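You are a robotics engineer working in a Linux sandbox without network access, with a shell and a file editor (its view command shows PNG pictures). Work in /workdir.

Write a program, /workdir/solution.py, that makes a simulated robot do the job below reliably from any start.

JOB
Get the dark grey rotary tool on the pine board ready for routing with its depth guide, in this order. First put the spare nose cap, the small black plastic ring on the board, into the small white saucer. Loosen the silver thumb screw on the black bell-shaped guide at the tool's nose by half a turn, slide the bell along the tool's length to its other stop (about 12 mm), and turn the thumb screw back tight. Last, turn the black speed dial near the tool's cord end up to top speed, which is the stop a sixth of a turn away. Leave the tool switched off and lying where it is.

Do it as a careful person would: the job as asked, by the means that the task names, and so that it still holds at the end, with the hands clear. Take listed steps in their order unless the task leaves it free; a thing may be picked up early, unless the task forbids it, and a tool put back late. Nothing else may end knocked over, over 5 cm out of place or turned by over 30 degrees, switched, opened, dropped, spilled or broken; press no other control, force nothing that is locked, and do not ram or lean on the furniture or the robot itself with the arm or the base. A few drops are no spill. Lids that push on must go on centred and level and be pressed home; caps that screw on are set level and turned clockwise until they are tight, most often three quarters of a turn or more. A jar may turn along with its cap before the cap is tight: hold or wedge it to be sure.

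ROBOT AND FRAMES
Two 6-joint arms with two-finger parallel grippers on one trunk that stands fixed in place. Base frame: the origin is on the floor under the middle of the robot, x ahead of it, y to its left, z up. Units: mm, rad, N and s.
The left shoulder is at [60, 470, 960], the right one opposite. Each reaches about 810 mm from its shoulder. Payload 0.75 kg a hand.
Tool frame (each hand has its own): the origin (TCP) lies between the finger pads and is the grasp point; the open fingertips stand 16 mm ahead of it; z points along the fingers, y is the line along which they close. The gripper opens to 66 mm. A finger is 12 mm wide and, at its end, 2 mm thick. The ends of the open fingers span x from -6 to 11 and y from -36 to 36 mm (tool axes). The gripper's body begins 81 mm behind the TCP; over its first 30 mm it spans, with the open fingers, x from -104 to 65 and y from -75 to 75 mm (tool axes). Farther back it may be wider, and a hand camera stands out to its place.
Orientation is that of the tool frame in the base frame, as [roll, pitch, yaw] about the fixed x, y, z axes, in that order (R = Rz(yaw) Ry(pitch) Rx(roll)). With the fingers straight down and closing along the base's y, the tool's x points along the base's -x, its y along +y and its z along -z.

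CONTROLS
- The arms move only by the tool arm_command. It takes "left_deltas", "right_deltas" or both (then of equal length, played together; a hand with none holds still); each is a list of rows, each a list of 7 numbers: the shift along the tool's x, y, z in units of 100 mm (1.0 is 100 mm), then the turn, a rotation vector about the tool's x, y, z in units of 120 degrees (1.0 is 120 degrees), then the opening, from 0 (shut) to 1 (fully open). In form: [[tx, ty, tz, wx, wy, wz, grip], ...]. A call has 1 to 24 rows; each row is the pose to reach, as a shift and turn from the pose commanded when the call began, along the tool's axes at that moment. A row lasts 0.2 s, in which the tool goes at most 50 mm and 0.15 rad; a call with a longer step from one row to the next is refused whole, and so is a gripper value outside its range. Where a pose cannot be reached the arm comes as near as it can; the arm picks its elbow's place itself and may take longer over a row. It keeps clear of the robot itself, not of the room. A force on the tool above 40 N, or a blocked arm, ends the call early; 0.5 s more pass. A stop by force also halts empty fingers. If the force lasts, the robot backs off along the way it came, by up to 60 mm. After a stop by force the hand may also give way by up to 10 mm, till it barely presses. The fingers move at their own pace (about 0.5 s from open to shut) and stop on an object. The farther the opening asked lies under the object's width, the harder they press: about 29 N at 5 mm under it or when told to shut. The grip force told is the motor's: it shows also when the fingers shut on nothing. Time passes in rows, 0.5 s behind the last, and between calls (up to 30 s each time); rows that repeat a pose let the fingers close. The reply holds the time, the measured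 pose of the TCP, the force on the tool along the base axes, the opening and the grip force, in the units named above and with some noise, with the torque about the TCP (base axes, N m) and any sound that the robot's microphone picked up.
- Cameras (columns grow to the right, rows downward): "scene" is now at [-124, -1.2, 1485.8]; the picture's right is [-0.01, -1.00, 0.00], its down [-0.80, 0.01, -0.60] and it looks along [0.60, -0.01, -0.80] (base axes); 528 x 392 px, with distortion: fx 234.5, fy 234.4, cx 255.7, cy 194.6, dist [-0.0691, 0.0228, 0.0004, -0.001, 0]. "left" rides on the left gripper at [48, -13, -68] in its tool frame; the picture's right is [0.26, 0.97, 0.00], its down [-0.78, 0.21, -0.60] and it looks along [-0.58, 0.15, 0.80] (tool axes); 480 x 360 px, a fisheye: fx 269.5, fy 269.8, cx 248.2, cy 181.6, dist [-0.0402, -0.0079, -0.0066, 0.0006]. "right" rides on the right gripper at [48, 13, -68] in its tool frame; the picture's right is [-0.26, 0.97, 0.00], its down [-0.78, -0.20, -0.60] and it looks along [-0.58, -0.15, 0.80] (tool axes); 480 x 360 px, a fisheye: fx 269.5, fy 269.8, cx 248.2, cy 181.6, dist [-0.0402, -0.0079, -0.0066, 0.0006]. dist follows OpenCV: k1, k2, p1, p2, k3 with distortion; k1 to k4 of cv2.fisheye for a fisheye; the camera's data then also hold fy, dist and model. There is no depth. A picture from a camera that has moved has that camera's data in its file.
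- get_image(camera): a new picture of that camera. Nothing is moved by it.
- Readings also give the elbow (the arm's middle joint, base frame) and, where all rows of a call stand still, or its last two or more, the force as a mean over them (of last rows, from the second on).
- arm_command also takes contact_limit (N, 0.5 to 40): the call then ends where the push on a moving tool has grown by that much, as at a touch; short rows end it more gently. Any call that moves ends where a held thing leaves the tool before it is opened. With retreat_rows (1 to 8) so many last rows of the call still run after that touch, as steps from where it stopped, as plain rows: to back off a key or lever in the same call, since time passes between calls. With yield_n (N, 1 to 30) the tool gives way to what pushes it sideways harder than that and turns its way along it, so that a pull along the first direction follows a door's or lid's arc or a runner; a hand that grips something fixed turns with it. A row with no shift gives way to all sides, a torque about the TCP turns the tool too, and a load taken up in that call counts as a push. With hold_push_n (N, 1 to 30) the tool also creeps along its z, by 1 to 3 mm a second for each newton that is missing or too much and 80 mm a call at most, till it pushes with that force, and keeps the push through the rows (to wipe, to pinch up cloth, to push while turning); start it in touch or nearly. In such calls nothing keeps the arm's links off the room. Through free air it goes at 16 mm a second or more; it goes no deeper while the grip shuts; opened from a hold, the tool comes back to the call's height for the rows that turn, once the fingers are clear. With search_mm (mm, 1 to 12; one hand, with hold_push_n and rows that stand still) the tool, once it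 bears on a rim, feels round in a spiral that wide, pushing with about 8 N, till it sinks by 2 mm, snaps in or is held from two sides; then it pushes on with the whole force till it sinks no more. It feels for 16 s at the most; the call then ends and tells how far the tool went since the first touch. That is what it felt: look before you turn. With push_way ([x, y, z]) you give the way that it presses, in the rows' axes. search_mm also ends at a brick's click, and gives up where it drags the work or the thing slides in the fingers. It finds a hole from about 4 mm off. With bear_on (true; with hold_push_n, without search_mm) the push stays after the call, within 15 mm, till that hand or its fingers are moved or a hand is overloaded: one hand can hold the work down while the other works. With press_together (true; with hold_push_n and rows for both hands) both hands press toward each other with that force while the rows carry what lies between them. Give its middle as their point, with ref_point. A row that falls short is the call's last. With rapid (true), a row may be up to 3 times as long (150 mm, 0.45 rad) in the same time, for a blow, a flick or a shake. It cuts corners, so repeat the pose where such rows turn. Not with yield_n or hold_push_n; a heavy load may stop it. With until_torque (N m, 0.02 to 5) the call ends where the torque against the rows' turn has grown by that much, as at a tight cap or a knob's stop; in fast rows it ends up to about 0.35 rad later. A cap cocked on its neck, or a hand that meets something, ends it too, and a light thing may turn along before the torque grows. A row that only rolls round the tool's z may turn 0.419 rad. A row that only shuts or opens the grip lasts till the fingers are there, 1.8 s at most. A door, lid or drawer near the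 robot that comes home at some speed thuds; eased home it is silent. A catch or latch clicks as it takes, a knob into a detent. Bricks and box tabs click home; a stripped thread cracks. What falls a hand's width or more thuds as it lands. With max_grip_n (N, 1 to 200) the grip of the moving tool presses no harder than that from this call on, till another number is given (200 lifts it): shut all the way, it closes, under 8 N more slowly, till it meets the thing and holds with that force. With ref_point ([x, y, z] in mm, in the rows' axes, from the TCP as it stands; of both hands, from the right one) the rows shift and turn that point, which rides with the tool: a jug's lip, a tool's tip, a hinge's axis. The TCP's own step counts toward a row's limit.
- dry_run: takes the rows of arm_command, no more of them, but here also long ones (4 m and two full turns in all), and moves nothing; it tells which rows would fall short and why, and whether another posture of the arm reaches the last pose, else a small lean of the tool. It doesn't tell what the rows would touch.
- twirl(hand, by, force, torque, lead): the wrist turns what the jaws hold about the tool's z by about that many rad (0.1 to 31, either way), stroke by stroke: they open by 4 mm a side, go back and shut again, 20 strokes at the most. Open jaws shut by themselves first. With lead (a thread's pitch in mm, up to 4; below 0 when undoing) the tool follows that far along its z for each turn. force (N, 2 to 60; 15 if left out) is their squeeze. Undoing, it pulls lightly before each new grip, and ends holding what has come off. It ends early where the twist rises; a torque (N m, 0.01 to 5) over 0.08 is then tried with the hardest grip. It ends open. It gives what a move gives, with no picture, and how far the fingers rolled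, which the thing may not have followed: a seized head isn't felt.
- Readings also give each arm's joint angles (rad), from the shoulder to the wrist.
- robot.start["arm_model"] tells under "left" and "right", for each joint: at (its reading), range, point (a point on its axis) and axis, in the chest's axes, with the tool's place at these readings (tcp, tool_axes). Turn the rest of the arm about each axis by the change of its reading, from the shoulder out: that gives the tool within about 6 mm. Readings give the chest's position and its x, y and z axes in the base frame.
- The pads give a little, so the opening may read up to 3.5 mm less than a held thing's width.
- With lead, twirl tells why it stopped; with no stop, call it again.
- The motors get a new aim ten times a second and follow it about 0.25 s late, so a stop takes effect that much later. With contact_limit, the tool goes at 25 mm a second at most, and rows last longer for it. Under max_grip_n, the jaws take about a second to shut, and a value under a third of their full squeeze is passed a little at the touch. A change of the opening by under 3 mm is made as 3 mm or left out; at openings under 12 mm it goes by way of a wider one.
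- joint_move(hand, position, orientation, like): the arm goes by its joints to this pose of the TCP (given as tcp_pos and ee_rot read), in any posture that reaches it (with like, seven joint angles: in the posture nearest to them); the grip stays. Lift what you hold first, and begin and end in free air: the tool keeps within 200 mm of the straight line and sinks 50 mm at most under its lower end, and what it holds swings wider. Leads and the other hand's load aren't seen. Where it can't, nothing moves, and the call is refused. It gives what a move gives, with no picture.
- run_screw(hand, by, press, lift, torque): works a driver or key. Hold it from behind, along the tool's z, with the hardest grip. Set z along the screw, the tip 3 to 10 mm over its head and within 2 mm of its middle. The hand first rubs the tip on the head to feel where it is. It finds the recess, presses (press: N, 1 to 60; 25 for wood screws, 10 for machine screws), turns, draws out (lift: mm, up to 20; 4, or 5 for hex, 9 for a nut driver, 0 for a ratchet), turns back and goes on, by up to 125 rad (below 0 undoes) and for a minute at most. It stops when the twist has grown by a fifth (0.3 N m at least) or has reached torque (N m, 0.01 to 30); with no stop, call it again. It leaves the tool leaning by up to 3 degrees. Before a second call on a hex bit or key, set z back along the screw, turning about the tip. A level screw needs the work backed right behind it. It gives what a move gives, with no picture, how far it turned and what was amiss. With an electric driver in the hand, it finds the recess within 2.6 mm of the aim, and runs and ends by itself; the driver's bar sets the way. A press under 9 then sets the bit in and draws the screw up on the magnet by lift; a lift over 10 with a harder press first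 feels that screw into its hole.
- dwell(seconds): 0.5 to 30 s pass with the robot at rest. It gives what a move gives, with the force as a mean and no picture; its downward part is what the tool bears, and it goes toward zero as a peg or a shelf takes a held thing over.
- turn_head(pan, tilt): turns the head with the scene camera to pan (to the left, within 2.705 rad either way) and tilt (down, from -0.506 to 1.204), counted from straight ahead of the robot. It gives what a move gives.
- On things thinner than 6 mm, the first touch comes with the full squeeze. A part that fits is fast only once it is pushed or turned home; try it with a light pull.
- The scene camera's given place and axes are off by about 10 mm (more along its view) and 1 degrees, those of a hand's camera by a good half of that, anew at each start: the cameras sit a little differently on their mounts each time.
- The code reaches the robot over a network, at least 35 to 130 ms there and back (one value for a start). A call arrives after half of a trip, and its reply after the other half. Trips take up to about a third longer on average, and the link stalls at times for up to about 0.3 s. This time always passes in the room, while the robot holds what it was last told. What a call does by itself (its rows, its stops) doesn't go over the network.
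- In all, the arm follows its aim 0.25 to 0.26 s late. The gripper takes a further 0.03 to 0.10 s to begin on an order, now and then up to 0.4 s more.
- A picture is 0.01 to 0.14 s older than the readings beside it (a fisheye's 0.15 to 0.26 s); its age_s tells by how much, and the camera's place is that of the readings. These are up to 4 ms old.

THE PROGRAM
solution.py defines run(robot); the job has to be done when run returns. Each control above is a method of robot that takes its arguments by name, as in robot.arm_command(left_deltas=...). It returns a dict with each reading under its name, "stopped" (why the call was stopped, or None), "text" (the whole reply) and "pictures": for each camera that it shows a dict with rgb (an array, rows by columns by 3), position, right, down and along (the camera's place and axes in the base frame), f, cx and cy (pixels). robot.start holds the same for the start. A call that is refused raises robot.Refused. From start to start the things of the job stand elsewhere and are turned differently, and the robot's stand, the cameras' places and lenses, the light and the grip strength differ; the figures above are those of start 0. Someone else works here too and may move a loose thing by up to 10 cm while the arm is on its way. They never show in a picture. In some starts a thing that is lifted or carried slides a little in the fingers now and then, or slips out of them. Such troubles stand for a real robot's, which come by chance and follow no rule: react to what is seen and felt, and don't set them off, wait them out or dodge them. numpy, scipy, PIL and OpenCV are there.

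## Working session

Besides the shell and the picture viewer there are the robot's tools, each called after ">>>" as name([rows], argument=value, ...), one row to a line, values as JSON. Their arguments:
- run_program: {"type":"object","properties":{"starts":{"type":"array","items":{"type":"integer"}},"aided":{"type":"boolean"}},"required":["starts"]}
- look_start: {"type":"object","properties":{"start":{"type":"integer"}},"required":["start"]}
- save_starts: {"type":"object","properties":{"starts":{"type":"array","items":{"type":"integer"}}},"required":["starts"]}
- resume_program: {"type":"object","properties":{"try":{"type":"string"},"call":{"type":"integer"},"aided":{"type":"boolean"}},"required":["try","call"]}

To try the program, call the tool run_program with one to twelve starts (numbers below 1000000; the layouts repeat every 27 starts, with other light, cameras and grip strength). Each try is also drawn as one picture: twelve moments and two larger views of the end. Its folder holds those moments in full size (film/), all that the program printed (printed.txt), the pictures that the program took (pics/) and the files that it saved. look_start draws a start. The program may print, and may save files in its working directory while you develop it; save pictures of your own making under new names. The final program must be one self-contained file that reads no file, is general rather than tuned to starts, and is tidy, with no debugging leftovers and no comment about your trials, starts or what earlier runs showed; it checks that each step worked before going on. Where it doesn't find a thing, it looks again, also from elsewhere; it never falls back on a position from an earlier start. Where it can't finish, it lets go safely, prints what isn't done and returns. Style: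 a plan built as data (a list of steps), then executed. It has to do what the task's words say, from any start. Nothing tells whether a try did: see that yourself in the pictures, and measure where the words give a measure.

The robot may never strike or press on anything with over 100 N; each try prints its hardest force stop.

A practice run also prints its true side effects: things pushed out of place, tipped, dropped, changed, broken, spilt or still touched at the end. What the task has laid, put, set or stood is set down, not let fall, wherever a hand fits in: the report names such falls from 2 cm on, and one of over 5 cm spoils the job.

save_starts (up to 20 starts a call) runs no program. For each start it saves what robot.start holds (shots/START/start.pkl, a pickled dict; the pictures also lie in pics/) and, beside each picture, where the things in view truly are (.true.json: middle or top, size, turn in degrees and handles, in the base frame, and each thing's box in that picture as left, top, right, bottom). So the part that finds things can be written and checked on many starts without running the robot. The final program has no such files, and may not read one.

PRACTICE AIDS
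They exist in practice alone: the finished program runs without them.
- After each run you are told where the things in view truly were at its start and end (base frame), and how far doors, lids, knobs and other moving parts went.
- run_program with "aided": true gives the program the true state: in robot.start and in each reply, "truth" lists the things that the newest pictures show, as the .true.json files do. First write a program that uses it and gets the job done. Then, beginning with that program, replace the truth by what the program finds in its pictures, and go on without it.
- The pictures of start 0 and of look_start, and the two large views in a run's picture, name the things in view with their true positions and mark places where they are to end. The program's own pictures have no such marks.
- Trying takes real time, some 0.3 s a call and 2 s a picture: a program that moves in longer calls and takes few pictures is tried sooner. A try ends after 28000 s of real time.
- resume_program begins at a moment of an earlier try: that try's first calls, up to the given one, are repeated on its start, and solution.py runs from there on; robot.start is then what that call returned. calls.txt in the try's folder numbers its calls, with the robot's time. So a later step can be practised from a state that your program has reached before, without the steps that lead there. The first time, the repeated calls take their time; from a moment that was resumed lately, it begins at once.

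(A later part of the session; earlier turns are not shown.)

View /workdir/v/a.png

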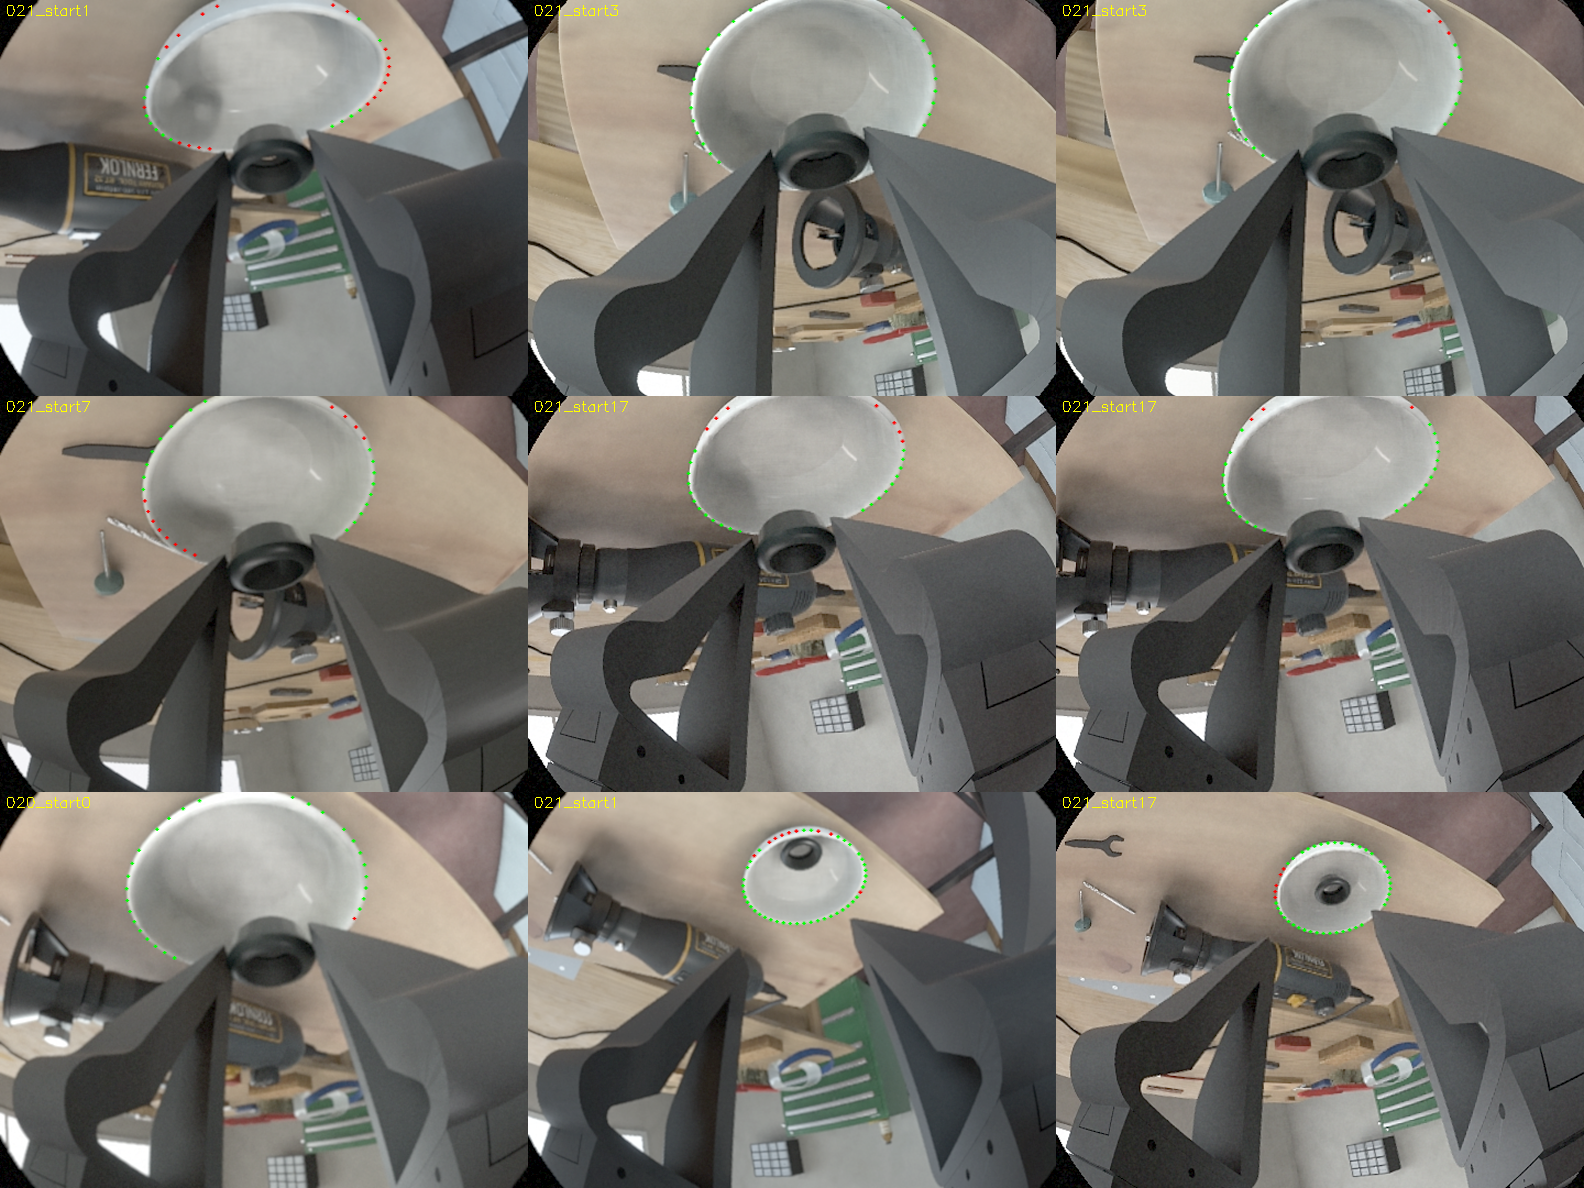

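```bash
cd /workdir; ls; cat mk.sh; wc -l geo.py vis.py hand.py shapes.py find.py arm.py job.py dev.py; cat job.py
```

```text
an2.py
arm.py
arm_old.py
ba.py
base.py
build.py
cam.py
crop.py
dev.py
dev_old.py
e1.py
e2.py
e3.py
e4.py
e5.py
e6.py
e7.py
e8.py
find.py
fingfit.py
geo.py
h1.py
h2.py
h3.py
hand.py
job.py
job_old.py
k1.py
k2.py
kin.py
last.sh
mk.sh
mont.py
o1.py
o2.py
o3.py
o4.py
om.py
ov.py
pics
rig.py
runs
shapes.py
shapes_old.py
shots
sl.py
solution.py
start0
t.py
tab.py
tc.py
tc2.py
tf.py
tl.py
toolG.pkl
toolfit.py
v
vis.py
python3 build.py geo.py vis.py hand.py shapes.py find.py arm.py job.py ${1-dev.py}
   64 geo.py
  201 vis.py
   49 hand.py
  139 shapes.py
  113 find.py
  289 arm.py
  436 job.py
   81 dev.py
 1372 total
from arm import *

# A part of the rotary tool that a hand takes: its grip point in the tool's frame, its width,
# whether it rides on the bell, the point of the hand that goes there, and the hand's least lean.
Part = namedtuple("Part", "name point width rides own lean")
TOOL_BODY = Part("tool's body", np.array([-125, 0, 0.0]), 51.0, 0, np.array([3, 0, 5.0]), 0.44)
THUMB_SCREW = Part("thumb screw", np.array([0, 0, 30.7]), 14.6, 1, np.array([5, 0, 13.5]), 0.44)
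SPEED_DIAL = Part("speed dial", np.array([DIAL[0], 0, 31.0]), 21.6, 0, np.array([4.3, 0, 13.5]), 0.26)

CAP_PINCH = np.array([4, 0, FINGER_TIP - 5])
SAUCER_DEPTH = 22.0
STROKE = 0.9


class RotaryTool:
    """What is known of the rotary tool: its pose as it was last seen, and how far the bell is slid out."""

    def __init__(self, pose):
        self.pose, self.slide = pose, 0.0

    @property
    def nose(self):
        return self.pose[:3, 0]

    def own(self, part):
        return part.point + part.rides * self.slide * NOSE

    def place(self, part):
        return carry(self.pose, self.own(part))

    def on_board(self, x, y, height):
        """The place beside the tool at x and y of its frame, some height over the board."""
        return np.r_[carry(self.pose, [x, y, 0])[:2], self.pose[2, 3] - AXIS_HEIGHT + height]

    def covers(self, picture, place):
        """Whether the line of sight to a place meets the tool."""
        sight = place + np.arange(0, 120, 3)[:, None] * unit(picture.pose[:3, 3] - place)
        return inside_tool(carry(invert(self.pose), sight), self.slide).any()

    def take_best(self, fits, least):
        """Goes by the best of some fits, if it meets at least a share of the tool's edges."""
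        fits = [found for found in fits if found[0].share() >= least]
        if fits:
            _, self.pose, self.slide = max(fits, key=lambda found: found[0].share())
        return bool(fits)

    def search(self, picture, part):
        """Looks for the tool in a hand's picture, up to a hand's width from where it is expected."""
        poses = [self.pose, *tool_candidates(picture, self.on_board(-75, 0, AXIS_HEIGHT), 130)[:3]]
        fits = [fit_tool(picture, pose, (0, BELL_TRAVEL), self.own(part), 12, (-0.08, 0, 0.08)) for pose in poses]
        return self.take_best([fit_tool(picture, pose, [slide], self.own(part), 5) for _, pose, slide in fits], 0.58)

    def see(self, arm, part, doubt=5.0, slides=None):
        """Measures the tool anew with a hand's camera, and gives the picture."""
        picture = arm.look()
        fits = [fit_tool(picture, self.pose, slides or [self.slide], self.own(part), doubt)]
        if fits[0][0].share() < 0.6:
            fits.append(fit_tool(picture, self.pose, (0, 6, BELL_TRAVEL), self.own(part), doubt + 4))
        if not self.take_best(fits, 0.45):
            raise Trouble(f"the {arm.side} camera lost sight of the rotary tool")
        return picture

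    def approach(self, arm, part, twist=0.0, lean_way=1):
        """Brings the open fingers round a part, measuring it on the way; gives the hand's axes."""
        if not arm.calibrated:
            arm.calibrate(self.place(part))
        axes = arm.chain.posture(part.own, self.place(part), twist, lean_way * LEANS[LEANS >= part.lean])
        if axes is None:
            raise Trouble(f"the {part.name} is out of reach")
        for height in (120, 55, 25, 11, 4):
            place = self.place(part) + height * unit(UP - axes[:, 2])
            arm.move(hand_at(axes, part.own, place), pace=2 + 0.2 * height)
            if height <= 100:
                self.see(arm, part, doubt=3 + 0.07 * height)
            elif not self.search(arm.look(), part):
                raise Trouble("the rotary tool is not where it was")
            arm.opening = min(part.width + 15, FULL_GAP)
        return axes


class Knob:
    """A knob on the tool, worked by a hand that swings about the knob's axis. Angles count counter-clockwise."""

    GIVE = 0.3

    def __init__(self, tool, arm, part, middle, first):
        """Comes to the knob at the angle first of a swing whose middle has the given twist."""
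        self.tool, self.arm, self.part = tool, arm, part
        self.middle = turn(-first * UP) @ tool.approach(arm, part, middle + first)

    @property
    def place(self):
        return self.tool.place(self.part)

    @property
    def pinch(self):
        return carry(self.arm.pose, self.part.own)

    def axes(self, angle):
        """The hand's axes at an angle of the swing, with the fingers closing square to the knob's axis."""
        axis = self.tool.pose[:3, 2]
        return turn(axis * angle) @ turn(np.cross(UP, axis)) @ self.middle

    @property
    def angle(self):
        closing = self.arm.pose[:3, 1]
        return np.arctan2(closing @ self.axes(np.pi / 2)[:, 1], closing @ self.axes(0)[:, 1])

    def swing(self, angle, first, last):
        """Swings the hand to an angle while the pinch goes from one place to another."""
        count = int(max(abs(angle - self.angle) / 0.06, np.linalg.norm(last - first))) + 3
        orientations = [self.axes(between) for between in np.linspace(self.angle, angle, count)[1:]]
        self.arm.glide(self.part.own, np.linspace(first, last, count)[1:], orientations, self.GIVE)

    def shift(self, distance):
        """Leads the held knob along the tool, toward its nose."""
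        self.swing(self.angle, self.pinch, self.pinch + distance * self.tool.nose)

    def open_at(self, angle):
        """Lets go, swings to an angle a little above the knob and looks from there."""
        self.arm.release()
        if abs(angle - self.angle) > 0.1:
            self.swing(angle, self.place + 4 * UP, self.place + 4 * UP)
        return self.tool.see(self.arm, self.part)

    def held(self, slack):
        """Whether the fingers are shut on the knob, within slack (mm) of its grip point's height."""
        self.tool.see(self.arm, self.part)
        miss = self.place - self.pinch
        return -2.6 < self.arm.gap - self.part.width < 0.8 and abs(miss[2]) < slack and np.hypot(*miss[:2]) < 2 * slack

    def take(self, angle, force):
        for _ in range(4):
            self.open_at(angle)
            if self.arm.trim(self.part.own, self.place, self.axes(angle), self.GIVE, (1.0, 1.8, 1.5)):
                self.arm.grip(force)
                if self.held(2.6):
                    return
        raise Trouble(f"the fingers got no good hold of the {self.part.name}")

    def stroke(self, angle, force, pull=0.0):
        """Turns the knob in one grip, first drawing it along the tool by pull; tells how far the fingers took it."""
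        self.open_at(angle / 2)
        end = self.place + pull * self.tool.nose
        self.take(-angle / 2, force)
        first, start = self.angle, self.pinch + pull * self.tool.nose
        if pull:
            self.shift(pull)
        self.swing(angle / 2, start, end)
        return abs(self.angle - first) if self.held(4.0) else 0.0

    def turn_to_stop(self, angle, pull=0.0):
        """Turns the knob to a stop that is this angle away, and on till the fingers have slid on it for a stroke."""
        turned = 0.0
        for _ in range(9):
            turned += self.stroke(np.sign(angle) * STROKE, 25, pull * (turned < 0.7 * abs(angle)))
            if turned > abs(angle) + STROKE:
                return
        raise Trouble(f"the fingers keep slipping off the {self.part.name}")


class Porter:
    """One hand's work with the loose things on the board."""

    def __init__(self, tool, arm, scene):
        self.tool, self.arm, self.scene = tool, arm, scene
        self.foot = self.origin = self.lean = None

    def look(self):
        picture = self.arm.look()
        if self.foot is not None:
            middle = picture.pixels_of(carry(self.arm.pose, self.foot) + CAP.height / 2 * UP)
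            cv2.circle(picture.hidden, np.int32(middle).tolist(), 50, 1, -1)
        return picture

    def hints(self, thing):
        """Where to look for a thing: where the head's camera sees its like, then all round the tool."""
        seen = thing.candidates(self.scene, self.tool.on_board(-40, 0, thing.height), 300)
        return [*seen[:3], *(self.tool.on_board(x, 0, thing.height) for x in (90, -110))]

    def seek(self, thing, hints):
        """Looks at each hint from a few sides; gives the thing's place and the picture that shows it."""
        for hint in hints:
            outward = heading(self.arm.chain.bearing(hint))
            for shift in (-10, -90, 60):
                if not self.arm.hover(hint + shift * outward, 120):
                    continue
                picture = self.look()
                for guess in thing.candidates(picture, hint, 130):
                    place = None if self.tool.covers(picture, guess) else thing.measure(picture, guess, 10)
                    if place is not None:
                        return place, picture
        raise Trouble(f"the {thing.name} was not found")

    def find_saucer(self, hints):
        """The saucer's place, and whether the cap lies in it."""
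        saucer, picture = self.seek(SAUCER, hints)
        return saucer, bool(CAP.candidates(picture, saucer + (CAP.height - SAUCER_DEPTH) * UP, 28))

    def free_twist(self, picture, cap):
        """The hand's twist at which its fingers find most bare wood on both sides of the cap."""
        zone = grid(np.arange(-18, 9, 2), np.r_[-24:-15:2, 16:25:2], [-6])

        def clutter(twist):
            places = carry(frame(turn((self.arm.chain.bearing(cap) + twist) * UP), cap), zone)
            return 0.03 * abs(twist) - picture.sample(picture.warmth, picture.pixels_of(places)).mean()

        return min(np.linspace(-0.45, 0.45, 11), key=clutter)

    def pick_cap(self):
        arm = self.arm
        cap, picture = self.seek(CAP, self.hints(CAP))
        axes = arm.chain.posture(CAP_PINCH, cap - 4 * UP, self.free_twist(picture, cap))
        if axes is None:
            raise Trouble("the nose cap is out of reach")
        arm.opening = 45.0
        for distance in (70, 28, 7):
            arm.move(hand_at(axes, CAP_PINCH + [0, 0, distance], cap - 4 * UP), pace=3 + 0.2 * distance)
            cap = CAP.track(arm.look(), cap, 3 + 0.08 * distance)
            if cap is None:
                raise Trouble("the nose cap is not where it was")
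        arm.trim(CAP_PINCH, cap - 4 * UP, axes, 0.15, (1.5, 2.5, 2.0))
        arm.grip(10)
        self.origin, self.lean = cap - CAP.height * UP, np.arccos(-axes[2, 2])
        self.foot = carry(invert(arm.pose), self.origin)
        self.check_cap()

    def check_cap(self):
        if self.arm.gap < 9:
            self.foot = None
            raise Trouble("the nose cap is not between the fingers")

    def bring(self, place, pace):
        """Takes the underside of the held cap straight to a place, as level as the reach allows."""
        axes = self.arm.chain.posture(self.foot, place, leans=LEANS[LEANS >= self.lean - 0.1])
        if axes is None:
            raise Trouble("the place for the nose cap is out of reach")
        self.arm.move(hand_at(axes, self.foot, place), pace)
        self.check_cap()

    def carry_over(self, place):
        """Carries the cap low over the board, round the tool's nose, to above a place."""
        height = max(place[2] - 12, self.origin[2]) + SAUCER.height + 17
        start = carry(self.arm.pose, self.foot)
        (x0, y0, _), (x1, y1, _) = carry(invert(self.tool.pose), [start, place])
        if start[2] < height - 2:
            self.arm.move(frame(origin=(height - start[2]) * UP) @ self.arm.pose, pace=5)
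        corners = [(100, 75 * np.sign(y)) for x, y in ((x0, y0), (x1, y1)) if y0 * y1 < 0 and x < 80]
        for stop in [*(self.tool.on_board(x, y, 0) for x, y in corners), place]:
            self.bring(np.r_[stop[:2], height], pace=14)

    def let_go(self):
        self.foot = None
        self.arm.release(room=10)
        self.arm.withdraw()

    def lower_into(self, saucer):
        """Sets the held cap on the saucer's floor; tells whether the saucer was still there for it."""
        floor = heading(self.arm.chain.bearing(saucer)) * max(22 * (self.lean - 0.4), 0) - SAUCER_DEPTH * UP
        self.carry_over(saucer + floor)
        saucer = SAUCER.track(self.look(), saucer, 6)
        if saucer is not None:
            self.bring(saucer + floor + (SAUCER_DEPTH + 5) * UP, pace=3)
            self.bring(saucer + floor + 2 * UP, pace=3)
            self.let_go()
        return saucer is not None

    def put_back(self):
        """Sets a cap that is still held down where it was picked up."""
        if self.foot is not None:
            self.carry_over(self.origin)
            self.bring(self.origin + 2 * UP, pace=3)
            self.let_go()


class Job:
    """The steps of the job. Each checks its own outcome and raises Trouble where that is wrong."""

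    def __init__(self, rig):
        self.rig = rig
        self.scene = self.tool = self.porter = self.screw = self.bell_stop = self.first_face = None

    @property
    def hands(self):
        """The arm on the side of the tool's cord, and the one on the side of its nose."""
        return sorted(self.rig.arms, key=lambda arm: arm.chain.shoulder @ self.tool.nose)

    def clear_hands(self):
        for arm in self.rig.arms:
            arm.relax()
        if self.porter:
            self.porter.put_back()
        self.screw = None
        for arm in self.rig.arms:
            arm.park()

    def find_tool(self):
        ahead = np.array(self.rig.state["chest position"]) + [500, 0, -150]
        for pan in (0.0, 0.3, -0.3):
            self.rig.call("turn_head", pan=pan, tilt=0.95)
            self.scene = Picture(self.rig.photograph("scene"))
            for pose in tool_candidates(self.scene, ahead, 350)[:4:2]:
                self.tool = RotaryTool(pose)
                arm, screw = self.hands[1], self.tool.place(THUMB_SCREW)
                if not arm.calibrated:
                    arm.calibrate(screw)
                for distance in (140, 190):
                    if arm.hover(screw, distance) and self.tool.search(arm.look(), THUMB_SCREW):
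                        return
                arm.park()
        raise Trouble("the rotary tool was not found")

    def stow_cap(self):
        porter = self.porter = Porter(self.tool, self.hands[1], self.scene)
        saucer, filled = porter.find_saucer(porter.hints(SAUCER))
        if not filled:
            porter.pick_cap()
            if not porter.lower_into(saucer):
                saucer = porter.seek(SAUCER, [saucer])[0]
                if not porter.lower_into(saucer):
                    raise Trouble("the saucer is not where it was")
            if not porter.find_saucer([saucer])[1]:
                raise Trouble("the nose cap is not in the saucer")

    def hold_tool(self):
        arm, other = self.hands
        other.park()
        twist = wrap(compass(-self.tool.nose) - arm.chain.bearing(self.tool.place(TOOL_BODY)))
        axes = self.tool.approach(arm, TOOL_BODY, twist, lean_way=-1)
        arm.trim(TOOL_BODY.own, self.tool.place(TOOL_BODY), axes, 0.0, (2.0, 6.0, 3.5))
        arm.grip(25)
        if abs(arm.gap - TOOL_BODY.width) > 4:
            raise Trouble("the fingers got no good hold of the tool's body")

    @property
    def side_on(self):
        """The end of the swing round the thumb screw from which the camera sees the bell's side best."""
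        bearing = self.hands[1].chain.bearing(self.tool.place(THUMB_SCREW))
        return np.sign(np.cross(self.tool.nose, heading(bearing))[2]) * -STROKE / 2

    def reach_screw(self):
        self.screw = Knob(self.tool, self.hands[1], THUMB_SCREW, 0.0, self.side_on)

    def loosen_screw(self):
        self.reach_screw()
        if self.bell_stop is None:
            self.bell_stop = BELL_TRAVEL if self.measure_slide() < BELL_TRAVEL / 2 else 0.0
        self.screw.turn_to_stop(np.pi)

    def measure_slide(self):
        self.tool.see(self.screw.arm, THUMB_SCREW, slides=(0, 3, 6, 9, BELL_TRAVEL))
        return self.tool.slide

    def bell_short(self):
        """How far the bell is seen to be from the stop that it is to go to."""
        return abs(self.bell_stop - self.measure_slide())

    @property
    def bell_way(self):
        return 1 if self.bell_stop else -1

    def slide_bell(self):
        screw = self.screw
        screw.take(self.side_on, 25)
        start, angle, way = screw.pinch, screw.angle, self.bell_way * self.tool.nose
        first = self.bell_short()
        for lead in range(5, 26, 5):
            screw.swing(angle, start + (lead - 5) * way, start + lead * way)
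            short = self.bell_short()
            if short < 0.7:
                return
            if lead >= 10 and first - short < 1.5:
                break
        if short > 1.5:
            raise Trouble("the bell does not slide to its stop")

    def tighten_screw(self):
        self.screw.turn_to_stop(-np.pi, pull=4.0 * self.bell_way)
        self.screw.arm.relax()
        self.screw.shift(-4.0 * self.bell_way)
        short = self.bell_short()
        self.screw.arm.relax()
        if short > 1.5:
            raise Trouble("the bell is not fast at its stop")

    def hold_by_screw(self):
        if self.screw is None:
            self.reach_screw()
            self.screw.take(self.side_on, 25)
        else:
            self.hands[0].withdraw()

    def turn_dial(self):
        dial = Knob(self.tool, self.hands[0], SPEED_DIAL, 0.17, 0.0)
        if self.first_face is None:
            self.first_face = dial_face(dial.open_at(0), self.tool.pose)
        turned = 0.0
        for force in (15, 20, 25, 29):
            dial.stroke(0.7, force)
            before, turned = turned, face_turn(self.first_face, dial_face(dial.open_at(0), self.tool.pose)) or 0.0
            if turned > np.radians(50) and (force > 15 and turned > np.radians(56) or turned < before + 0.04):
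                return
        raise Trouble("the speed dial is not seen to have turned by a sixth of a turn")


# After trouble in a step the hands are cleared, and the steps in again are done before its next try.
Step = namedtuple("Step", "name action tries again")
CLEAR = Step("take the hands clear", Job.clear_hands, 3, [])
FIND = Step("find the rotary tool", Job.find_tool, 3, [])
STOW = Step("put the nose cap into the saucer", Job.stow_cap, 6, [FIND])
HOLD = Step("steady the tool by its body", Job.hold_tool, 4, [FIND])
LOOSEN = Step("loosen the thumb screw", Job.loosen_screw, 4, [FIND, HOLD])
SLIDE = Step("slide the bell to its other stop", Job.slide_bell, 3, [FIND, HOLD, LOOSEN])
TIGHTEN = Step("tighten the thumb screw", Job.tighten_screw, 3, [FIND, HOLD, LOOSEN, SLIDE])
ANCHOR = Step("steady the tool by its thumb screw", Job.hold_by_screw, 3, [FIND])
SPEED = Step("turn the speed dial up to its stop", Job.turn_dial, 3, [FIND, ANCHOR])
PLAN = [CLEAR, FIND, STOW, HOLD, LOOSEN, SLIDE, TIGHTEN, ANCHOR, SPEED, CLEAR]


def run(robot):
    job, todo, troubles = Job(Rig(robot)), list(PLAN), Counter()
    while todo:
        step = todo[0]
        try:
            step.action(job)
            todo.pop(0)
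        except Trouble as trouble:
            print(f"Could not {step.name}: {trouble}.")
            troubles[step.name] += 1
            if troubles[step.name] == step.tries:
                break
            todo = [CLEAR, *step.again, *todo] if step is not CLEAR else todo
    if todo:
        with suppress(Trouble):
            job.clear_hands()
    print("Not done: " + "; ".join(step.name for step in todo) if todo else "All steps are done.")
```

```bash
cd /workdir; cat arm.py; cat dev.py
```

```text
from find import *

JOINTS = [0, 1, 3, 4, 5, 6]
ROW_TURN = np.radians(120)
FULL_GAP = 66.0
STRAIGHTEST_ELBOW = 0.36
LEANS = np.arange(0, 0.85, 0.02)
FINGERTIPS = np.array([0, 0, FINGER_TIP])


class Trouble(Exception):
    """A step could not be done."""


class Chain:
    """One arm's kinematics, from the model that the robot gives."""

    def __init__(self, start, side):
        model = start["arm_model"][side]
        chest = frame(Rotation.from_matrix(np.array(start["chest axes"]).T).as_matrix(), start["chest position"])
        self.home, self.limits = np.array(model["at"])[JOINTS], np.array(model["range"])[JOINTS]
        self.limits = self.limits + [0.06, -0.06]
        self.limits[2, 0] = STRAIGHTEST_ELBOW
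        self.points = carry(chest, np.array(model["point"])[JOINTS])
        self.axes = unit(np.array(model["axis"])[JOINTS]) @ chest[:3, :3].T
        self.tool = chest @ frame(Rotation.from_matrix(np.array(model["tool_axes"]).T).as_matrix(), model["tcp"])
        self.shoulder = self.points[1]

    def solve(self, q):
        """The tool's pose at these joint angles, and its Jacobian."""
        pose, axes, points = np.eye(4), [], []
        for axis, point, angle in zip(self.axes, self.points, q - self.home):
            axes.append(pose[:3, :3] @ axis)
            points.append(carry(pose, point))
            rotation = turn(axis * angle)
            pose = pose @ frame(rotation, point - rotation @ point)
        pose = pose @ self.tool
        return pose, np.r_[np.cross(axes, pose[:3, 3] - points).T, np.transpose(axes)]

    def pose(self, q):
        return self.solve(q)[0]

    def joints(self, pose, q):
        """Joint angles near q for a pose, and by how much (mm) they miss it."""
        q, scale = np.array(q, float), np.array([1, 1, 1, 200, 200, 200.0])
        for _ in range(40):
            now, jacobian = self.solve(q)
            miss = np.r_[pose[:3, 3] - now[:3, 3], turn_vector(pose[:3, :3] @ now[:3, :3].T)] * scale
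            if np.linalg.norm(miss) < 0.01:
                break
            jacobian = jacobian * scale[:, None]
            step = np.linalg.solve(jacobian.T @ jacobian + 4 * np.eye(6), jacobian.T @ miss)
            q = np.clip(q + step * min(1, 0.3 / abs(step).max()), *self.limits.T)
        return q, np.linalg.norm(miss)

    def finely(self, q, own, place, axes, give):
        """Joint angles near q that put a point of the hand at a place.

        The shoulder sticks and jumps, so it stays as it is while leaning the hand, by give at most, will do instead.
        """
        def leaned(angle):
            return self.joints(hand_at(axes @ turn([0, -angle, 0]), own, place), q)[0]

        def shoulder_turn(angle):
            return leaned(angle)[1] - q[1]

        ends = (-give, 0.6 * give)
        if shoulder_turn(ends[0]) * shoulder_turn(ends[1]) < 0:
            return leaned(brentq(shoulder_turn, *ends, xtol=1e-4))
        return leaned(min(ends, key=lambda angle: abs(shoulder_turn(angle))))

    def bearing(self, point):
        """The compass direction from the shoulder to a point."""
        return compass(point - self.shoulder)

    def reach(self, pose):
        """Joint angles for a pose with the elbow up, and by how much (mm) they miss it."""
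        swing = wrap(self.bearing(pose[:3, 3]) - self.bearing(self.tool[:3, 3])) * self.axes[0, 2]
        q = np.array([self.home[0] + swing, 0.7, 0.9, 0, 1.3, 0])
        rest = self.pose(q)[:3, :3].T @ pose[:3, :3]
        q[5] = np.arctan2(rest[1, 0] - rest[0, 1], rest[0, 0] + rest[1, 1]) * np.sign(self.axes[5] @ self.tool[:3, 2])
        return self.joints(pose, q)

    def posture(self, own, place, twist=0.0, leans=LEANS):
        """The hand's axes at the first lean that puts a point of it at a place with the elbow well bent, or None.

        The hand faces away from the shoulder, turned from there by twist.
        """
        for lean in leans:
            axes = hand_axes(self.bearing(place) + twist, lean)
            q, miss = self.reach(hand_at(axes, own, place))
            if miss < 0.5 and q[2] > min(1.0, 1.42 - abs(lean)):
                return axes
        return None


def hand_axes(facing, lean):
    """Fingers down and the camera looking toward facing; then the fingers leaned that way."""
    return turn(facing * UP) @ turn([0, -lean, 0]) @ np.diag([-1.0, 1, -1])


def hand_at(axes, own, place):
    """The hand's pose that puts one of its own points at a place."""
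    return frame(axes, place - axes @ own)


class Arm:
    """One arm, steered by its joints so that their sag and friction can be allowed for."""

    def __init__(self, rig, side):
        self.rig, self.side = rig, side
        self.chain = Chain(rig.robot.start, side)
        self.mount, self.calibrated = nominal_mount(side), False
        self.opening, self.aim = FULL_GAP, None

    def reading(self, name):
        return self.rig.state[f"{self.side}_{name}"]

    @property
    def gap(self):
        return self.reading("finger_gap")

    @property
    def pose(self):
        return frame(Rotation.from_euler("xyz", self.reading("ee_rot")).as_matrix(), self.reading("tcp_pos"))

    @property
    def q(self):
        """The joint angles, from their coarse readings and the finer one of the tool's pose."""
        q, read = np.array(self.reading("joint angles"))[JOINTS], self.pose
        pose, jacobian = self.chain.solve(q)
        weight = np.array([1, 1, 1, 600, 600, 600.0])
        miss = np.r_[read[:3, 3] - pose[:3, 3], turn_vector(read[:3, :3] @ pose[:3, :3].T)] * weight
        jacobian = jacobian * weight[:, None]
        return q + np.linalg.solve(jacobian.T @ jacobian + 400.0 ** 2 * np.eye(6), jacobian.T @ miss)

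    def lag(self, q, way):
        """How far the aim has to lead each joint while it turns the given way (-1 to 1)."""
        load = np.linalg.norm((carry(self.chain.pose(q), [0, 0, -150]) - self.chain.shoulder)[:2]) / 540
        sag = np.array([0, -0.023 * load, -0.006, 0, 0.003, 0])
        return sag + way * np.array([0.003, 0.015 * load, 0.004, 0.005, 0.004, 0.005])

    def aim_at(self, aim):
        """Gives the arm an absolute aim close to where it stands."""
        self.aim, pose = aim, self.chain.pose(aim)
        self.rig.call("joint_move", hand=self.side, position=pose[:3, 3].tolist(),
                      orientation=Rotation.from_matrix(pose[:3, :3]).as_euler("xyz").tolist(),
                      like=list(self.reading("joint angles")))

    def relax(self):
        """Aims the arm at where it stands, so that it presses on nothing and its aim is known."""
        self.aim_at(self.q + self.lag(self.q, 0))

    def play(self, aims, **options):
        """Sends joint aims as rows; tells whether they ran to their end."""
        for first in range(0, len(aims), 24):
            batch, base = aims[first:first + 24], invert(self.chain.pose(self.aim))
            steps = [base @ self.chain.pose(aim) for aim in batch]
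            rows = [[*(step[:3, 3] / 100).tolist(), *(turn_vector(step[:3, :3]) / ROW_TURN).tolist(),
                     float(self.opening / FULL_GAP)] for step in steps]
            if self.rig.call("arm_command", **{f"{self.side}_deltas": rows}, **options)["stopped"]:
                self.relax()
                return False
            self.aim = batch[-1]
        return True

    def follow(self, path):
        """Leads the joints along a path of joint angles that begins where they stand."""
        aims, way = [], np.zeros(6)
        for before, q in zip(path, path[1:]):
            way = np.where(abs(q - before) > 3e-4, np.sign(q - before), way)
            aims.append(q + self.lag(q, way))
        return self.play(aims + aims[-1:] * 2)

    def line(self, goal, pace):
        """Joint angles along a straight way of the fingertips to the goal's joint angles, pace mm apart at most."""
        start = self.q
        first, last = (carry(self.chain.pose(q), FINGERTIPS) for q in (start, goal))
        change = goal - start
        swing = abs(change[[0, 3, 5]]).sum() + abs(change[[1, 2, 4]].sum())
        count = int(np.ceil(max(np.linalg.norm(last - first) / pace, swing / 0.11, 2)))
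        path = [start]
        for share in np.arange(1, count + 1) / count:
            q = start + share * change
            wanted = hand_at(self.chain.pose(q)[:3, :3], FINGERTIPS, first + share * (last - first))
            path.append(self.chain.joints(wanted, q)[0])
        return path

    def move(self, pose, pace=24.0):
        """Goes straight to a pose. The joints' friction can read as a push, so one stop is followed by a slower try."""
        goal = self.chain.reach(pose)[0]
        if not (self.follow(self.line(goal, pace)) or self.follow(self.line(goal, pace / 2))):
            raise Trouble(f"the {self.side} hand was stopped on its way")

    def glide(self, own, places, orientations, give):
        """Leads a point of the hand finely through places."""
        path = [self.q]
        for place, axes in zip(places, orientations):
            path.append(self.chain.finely(path[-1], own, place, axes, give))
        self.follow(path)

    def trim(self, own, place, axes, give, within):
        """Corrects the hand in small steps till a point of it is at a place; tells whether it is.

        within gives the miss allowed along the fingers' way of closing, across it and in height.
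        """
        closing = axes[:, 1]
        ways = np.array([closing, np.cross(UP, closing), UP])
        before, step, urge = np.zeros(3), np.zeros(6), np.zeros(6)
        for _ in range(14):
            q, miss = self.q, place - carry(self.pose, own)
            at_ease = abs(self.aim - q - self.lag(q, 0))[1] < 0.007 and closing @ self.pose[:3, 1] > 0.9995
            if at_ease and (abs(ways @ miss) < within).all():
                return True
            if np.linalg.norm(miss) > 25:
                break
            urge = urge + 0.5 * step if np.linalg.norm(miss - before) < 0.6 else np.zeros(6)
            step, before = self.chain.finely(q, own, carry(self.chain.pose(q), own) + miss, axes, give) - q, miss
            self.aim_at(q + step + urge + self.lag(q, np.clip(step / 0.003, -1, 1)))
        return False

    def grip(self, force):
        self.opening = 0.0
        self.play([self.aim] * 3, max_grip_n=force)

    def release(self, room=16.0):
        """Opens shut fingers by room; open ones stay as they are."""
        if self.opening == 0:
            self.opening = min(self.gap + room, FULL_GAP)
            self.play([self.aim] * 2)

    def withdraw(self):
        """Lets go and backs the fingers out of the work."""
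        self.release()
        self.move(frame(origin=65 * unit(UP - self.pose[:3, 2])) @ self.pose, pace=8)

    def park(self):
        """Takes the open hand up and to its own side."""
        place = self.chain.shoulder * [1, 0.85, 1] + [270, 0, 70]
        if self.pose[2, 3] < place[2] - 40:
            self.withdraw()
        self.opening = FULL_GAP
        self.move(hand_at(self.chain.posture(FINGERTIPS, place), FINGERTIPS, place), pace=32)

    def hover(self, place, distance):
        """Points the fingers at a place from some way off; tells whether that is within reach."""
        own = FINGERTIPS + [0, 0, distance]
        axes = self.chain.posture(own, place)
        if axes is not None:
            self.move(hand_at(axes, own, place))
        return axes is not None

    def look(self):
        picture = Picture(self.rig.photograph(self.side))
        picture.pose = self.pose @ self.mount
        picture.hidden = finger_mask(picture, self.mount, self.gap)
        return picture

    def calibrate(self, place):
        """Finds how the hand's camera sits, from the dark fingers seen against changing ground round a place."""
        outward, shots = heading(self.chain.bearing(place)), []
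        for shift in (-140, -70, 20):
            if self.hover(place + shift * outward, 150):
                shots.append(self.rig.photograph(self.side))
        if shots:
            lightest = Picture({**shots[0], "rgb": np.max([shot["rgb"] for shot in shots], 0)})
            self.mount, fit = fit_mount(lightest, self.side, self.gap)
            self.calibrated = fit.share() > 0.6
        if not self.calibrated:
            raise Trouble(f"the {self.side} camera does not show its fingers clearly")


class Rig:
    """The robot, its newest readings and its two arms."""

    def __init__(self, robot):
        self.robot, self.state = robot, robot.start
        self.arms = [Arm(self, "left"), Arm(self, "right")]

    def call(self, name, **arguments):
        try:
            reply = getattr(self.robot, name)(**arguments)
        except self.robot.Refused as refusal:
            raise Trouble(f"{name} was refused: {refusal}") from refusal
        self.state = {**self.state, **reply}
        return reply

    def photograph(self, camera):
        return self.call("get_image", camera=camera)["pictures"][camera]
from job import *
import pickle,time
np.set_printoptions(precision=1,suppress=True,linewidth=200)
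class D: pics=[]; T={}; hist=[]; rig=None; last=None; trims=[]; keys=False
def _w(cls,name):
    def deco(f):
        old=getattr(cls,name) if cls else globals()[name]
        new=lambda *a,**k: f(old,*a,**k)
        if cls: setattr(cls,name,new)
        else: globals()[name]=new
    return deco
def tr(tag=''):
    g=lambda n,k:D.T.get(n,{}).get(k)
    ii=lambda v: v and ' '.join('%d'%x for x in v)
    print('>',tag,'t',D.rig.state['time_s'],*(['| screw',g('depth guide thumb screw','now'),ii(g('depth guide thumb screw','centre')),'bell',g('depth guide bell','now'),'dial',g('rotary tool speed dial','now'),'yaw',g('rotary tool','yaw')] if D.T else []))
@_w(Rig,'call')
def _(old,self,name,**a):
    D.rig=self; r=old(self,name,**a)
    for t in r.get('truth',[]): D.T[t['name']]=t
    if r.get('stopped'): print('   STOPPED',name,r['stopped'])
    for k in r:
        if 'sound' in k or 'hear' in k: print('   SOUND',k,r[k],self.state['time_s'])
    if name=='get_image':
        c=a['camera']; arm={x.side:x for x in self.arms}.get(c)
        D.pics.append([c,dict(r['pictures'][c])]+([arm.pose,arm.mount,arm.gap] if arm else [None]*3)+[dict(D.T),None])
    D.hist.append((name,self.state['time_s'],[(x.pose,x.aim,x.gap,x.reading('contact_force')) for x in self.arms]))
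    return r
@_w(None,'fit_mount')
def _(old,p,side,gap):
    m,f=old(p,side,gap); print('  mount',side,f.x[:3],'%.2f'%f.share()); return m,f
@_w(RotaryTool,'take_best')
def _(old,self,fits,least):
    before=self.pose; ok=old(self,fits,least); p=D.pics[-1]; p[6]=(self.pose,self.slide,before)
    D.last='%d%s sh %s sl %.1f d %.1f %.1f'%(len(D.pics)-1,p[0][0],'/'.join('%.2f'%f[0].share() for f in fits),self.slide,np.linalg.norm((self.pose-before)[:3,3]),np.degrees(np.linalg.norm(turn_vector(before[:3,:3].T@self.pose[:3,:3]))))
    print('  see',D.last,'' if ok else 'LOST'); return ok
@_w(Arm,'trim')
def _(old,self,own,place,axes,give,within):
    across=axes[:,1]; n=len(D.hist); m0=place-carry(self.pose,own); ok=old(self,own,place,axes,give,within); k=0 if self.side=='left' else 1
    ms=np.array([m0]+[place-carry(h[2][k][0],own) for h in D.hist[n:]])@np.array([across,np.cross(UP,across),UP]).T
    D.trims.append(ms); print('  trim',ok,len(ms)-1,'elbow %.2f lean %.0f z'%(self.q[2],np.degrees(np.arccos(-self.pose[2,2]))),ms[:,2],ms[-1]); return ok
@_w(Knob,'held')
def _(old,self,slack):
    ok=old(self,slack); tr('held %s gap %.1f miss %s ang %.0f'%(ok,self.arm.gap,self.place-self.pinch,np.degrees(self.angle))); return ok
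@_w(Round,'measure')
def _(old,self,p,place,doubt):
    r=old(self,p,place,doubt); print('  meas',self.name,len(D.pics)-1,place,'->',r,'%.2f'%D.fit.share()); return r
@_w(Fit,'refine')
def _(old,self,*a):
    D.fit=self; return old(self,*a)
@_w(Overhead,'peaks')
def _(old,self,scores,least,apart):
    c=old(self,scores,least,apart); print('  peaks',len(D.pics)-1,['%.2f'%scores[x] for x in c],'max %.2f'%scores.max()); return c
@_w(Porter,'check_cap')
def _(old,self):
    print('  cap gap',self.arm.gap,'foot',carry(self.arm.pose,self.foot),'true',D.T.get('nose cap',{}).get('centre')); old(self)
@_w(Porter,'free_twist')
def _(old,*a):
    r=old(*a); print('  twist %.2f'%r); return r
@_w(None,'face_turn')
def _(old,a,b):
    r=old(a,b); tr('face %s'%(r and np.degrees(r).round())); return r
@_w(Job,'measure_slide')
def _(old,self):
    r=old(self); tr('slide %.1f'%r); return r
def _step(s):
    def act(job):
        print('==',s.name); s.action(job); tr('end')
    return act
def _wrap_plan():
    global CLEAR
    done={}
    def conv(s):
        if s.name not in done: done[s.name]=Step(s.name,_step(s),s.tries,[conv(x) for x in s.again])
        return done[s.name]
    PLAN[:]=[conv(s) for s in PLAN]; CLEAR=PLAN[0]
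_wrap_plan()
@_w(None,'run')
def _(old,robot):
    t0=time.time()
    try: old(robot)
    finally: pickle.dump((D.pics,D.trims,D.hist),open('log.pkl','wb')); print('real %.0f s'%(time.time()-t0),'\n'+'.'*2600)
```

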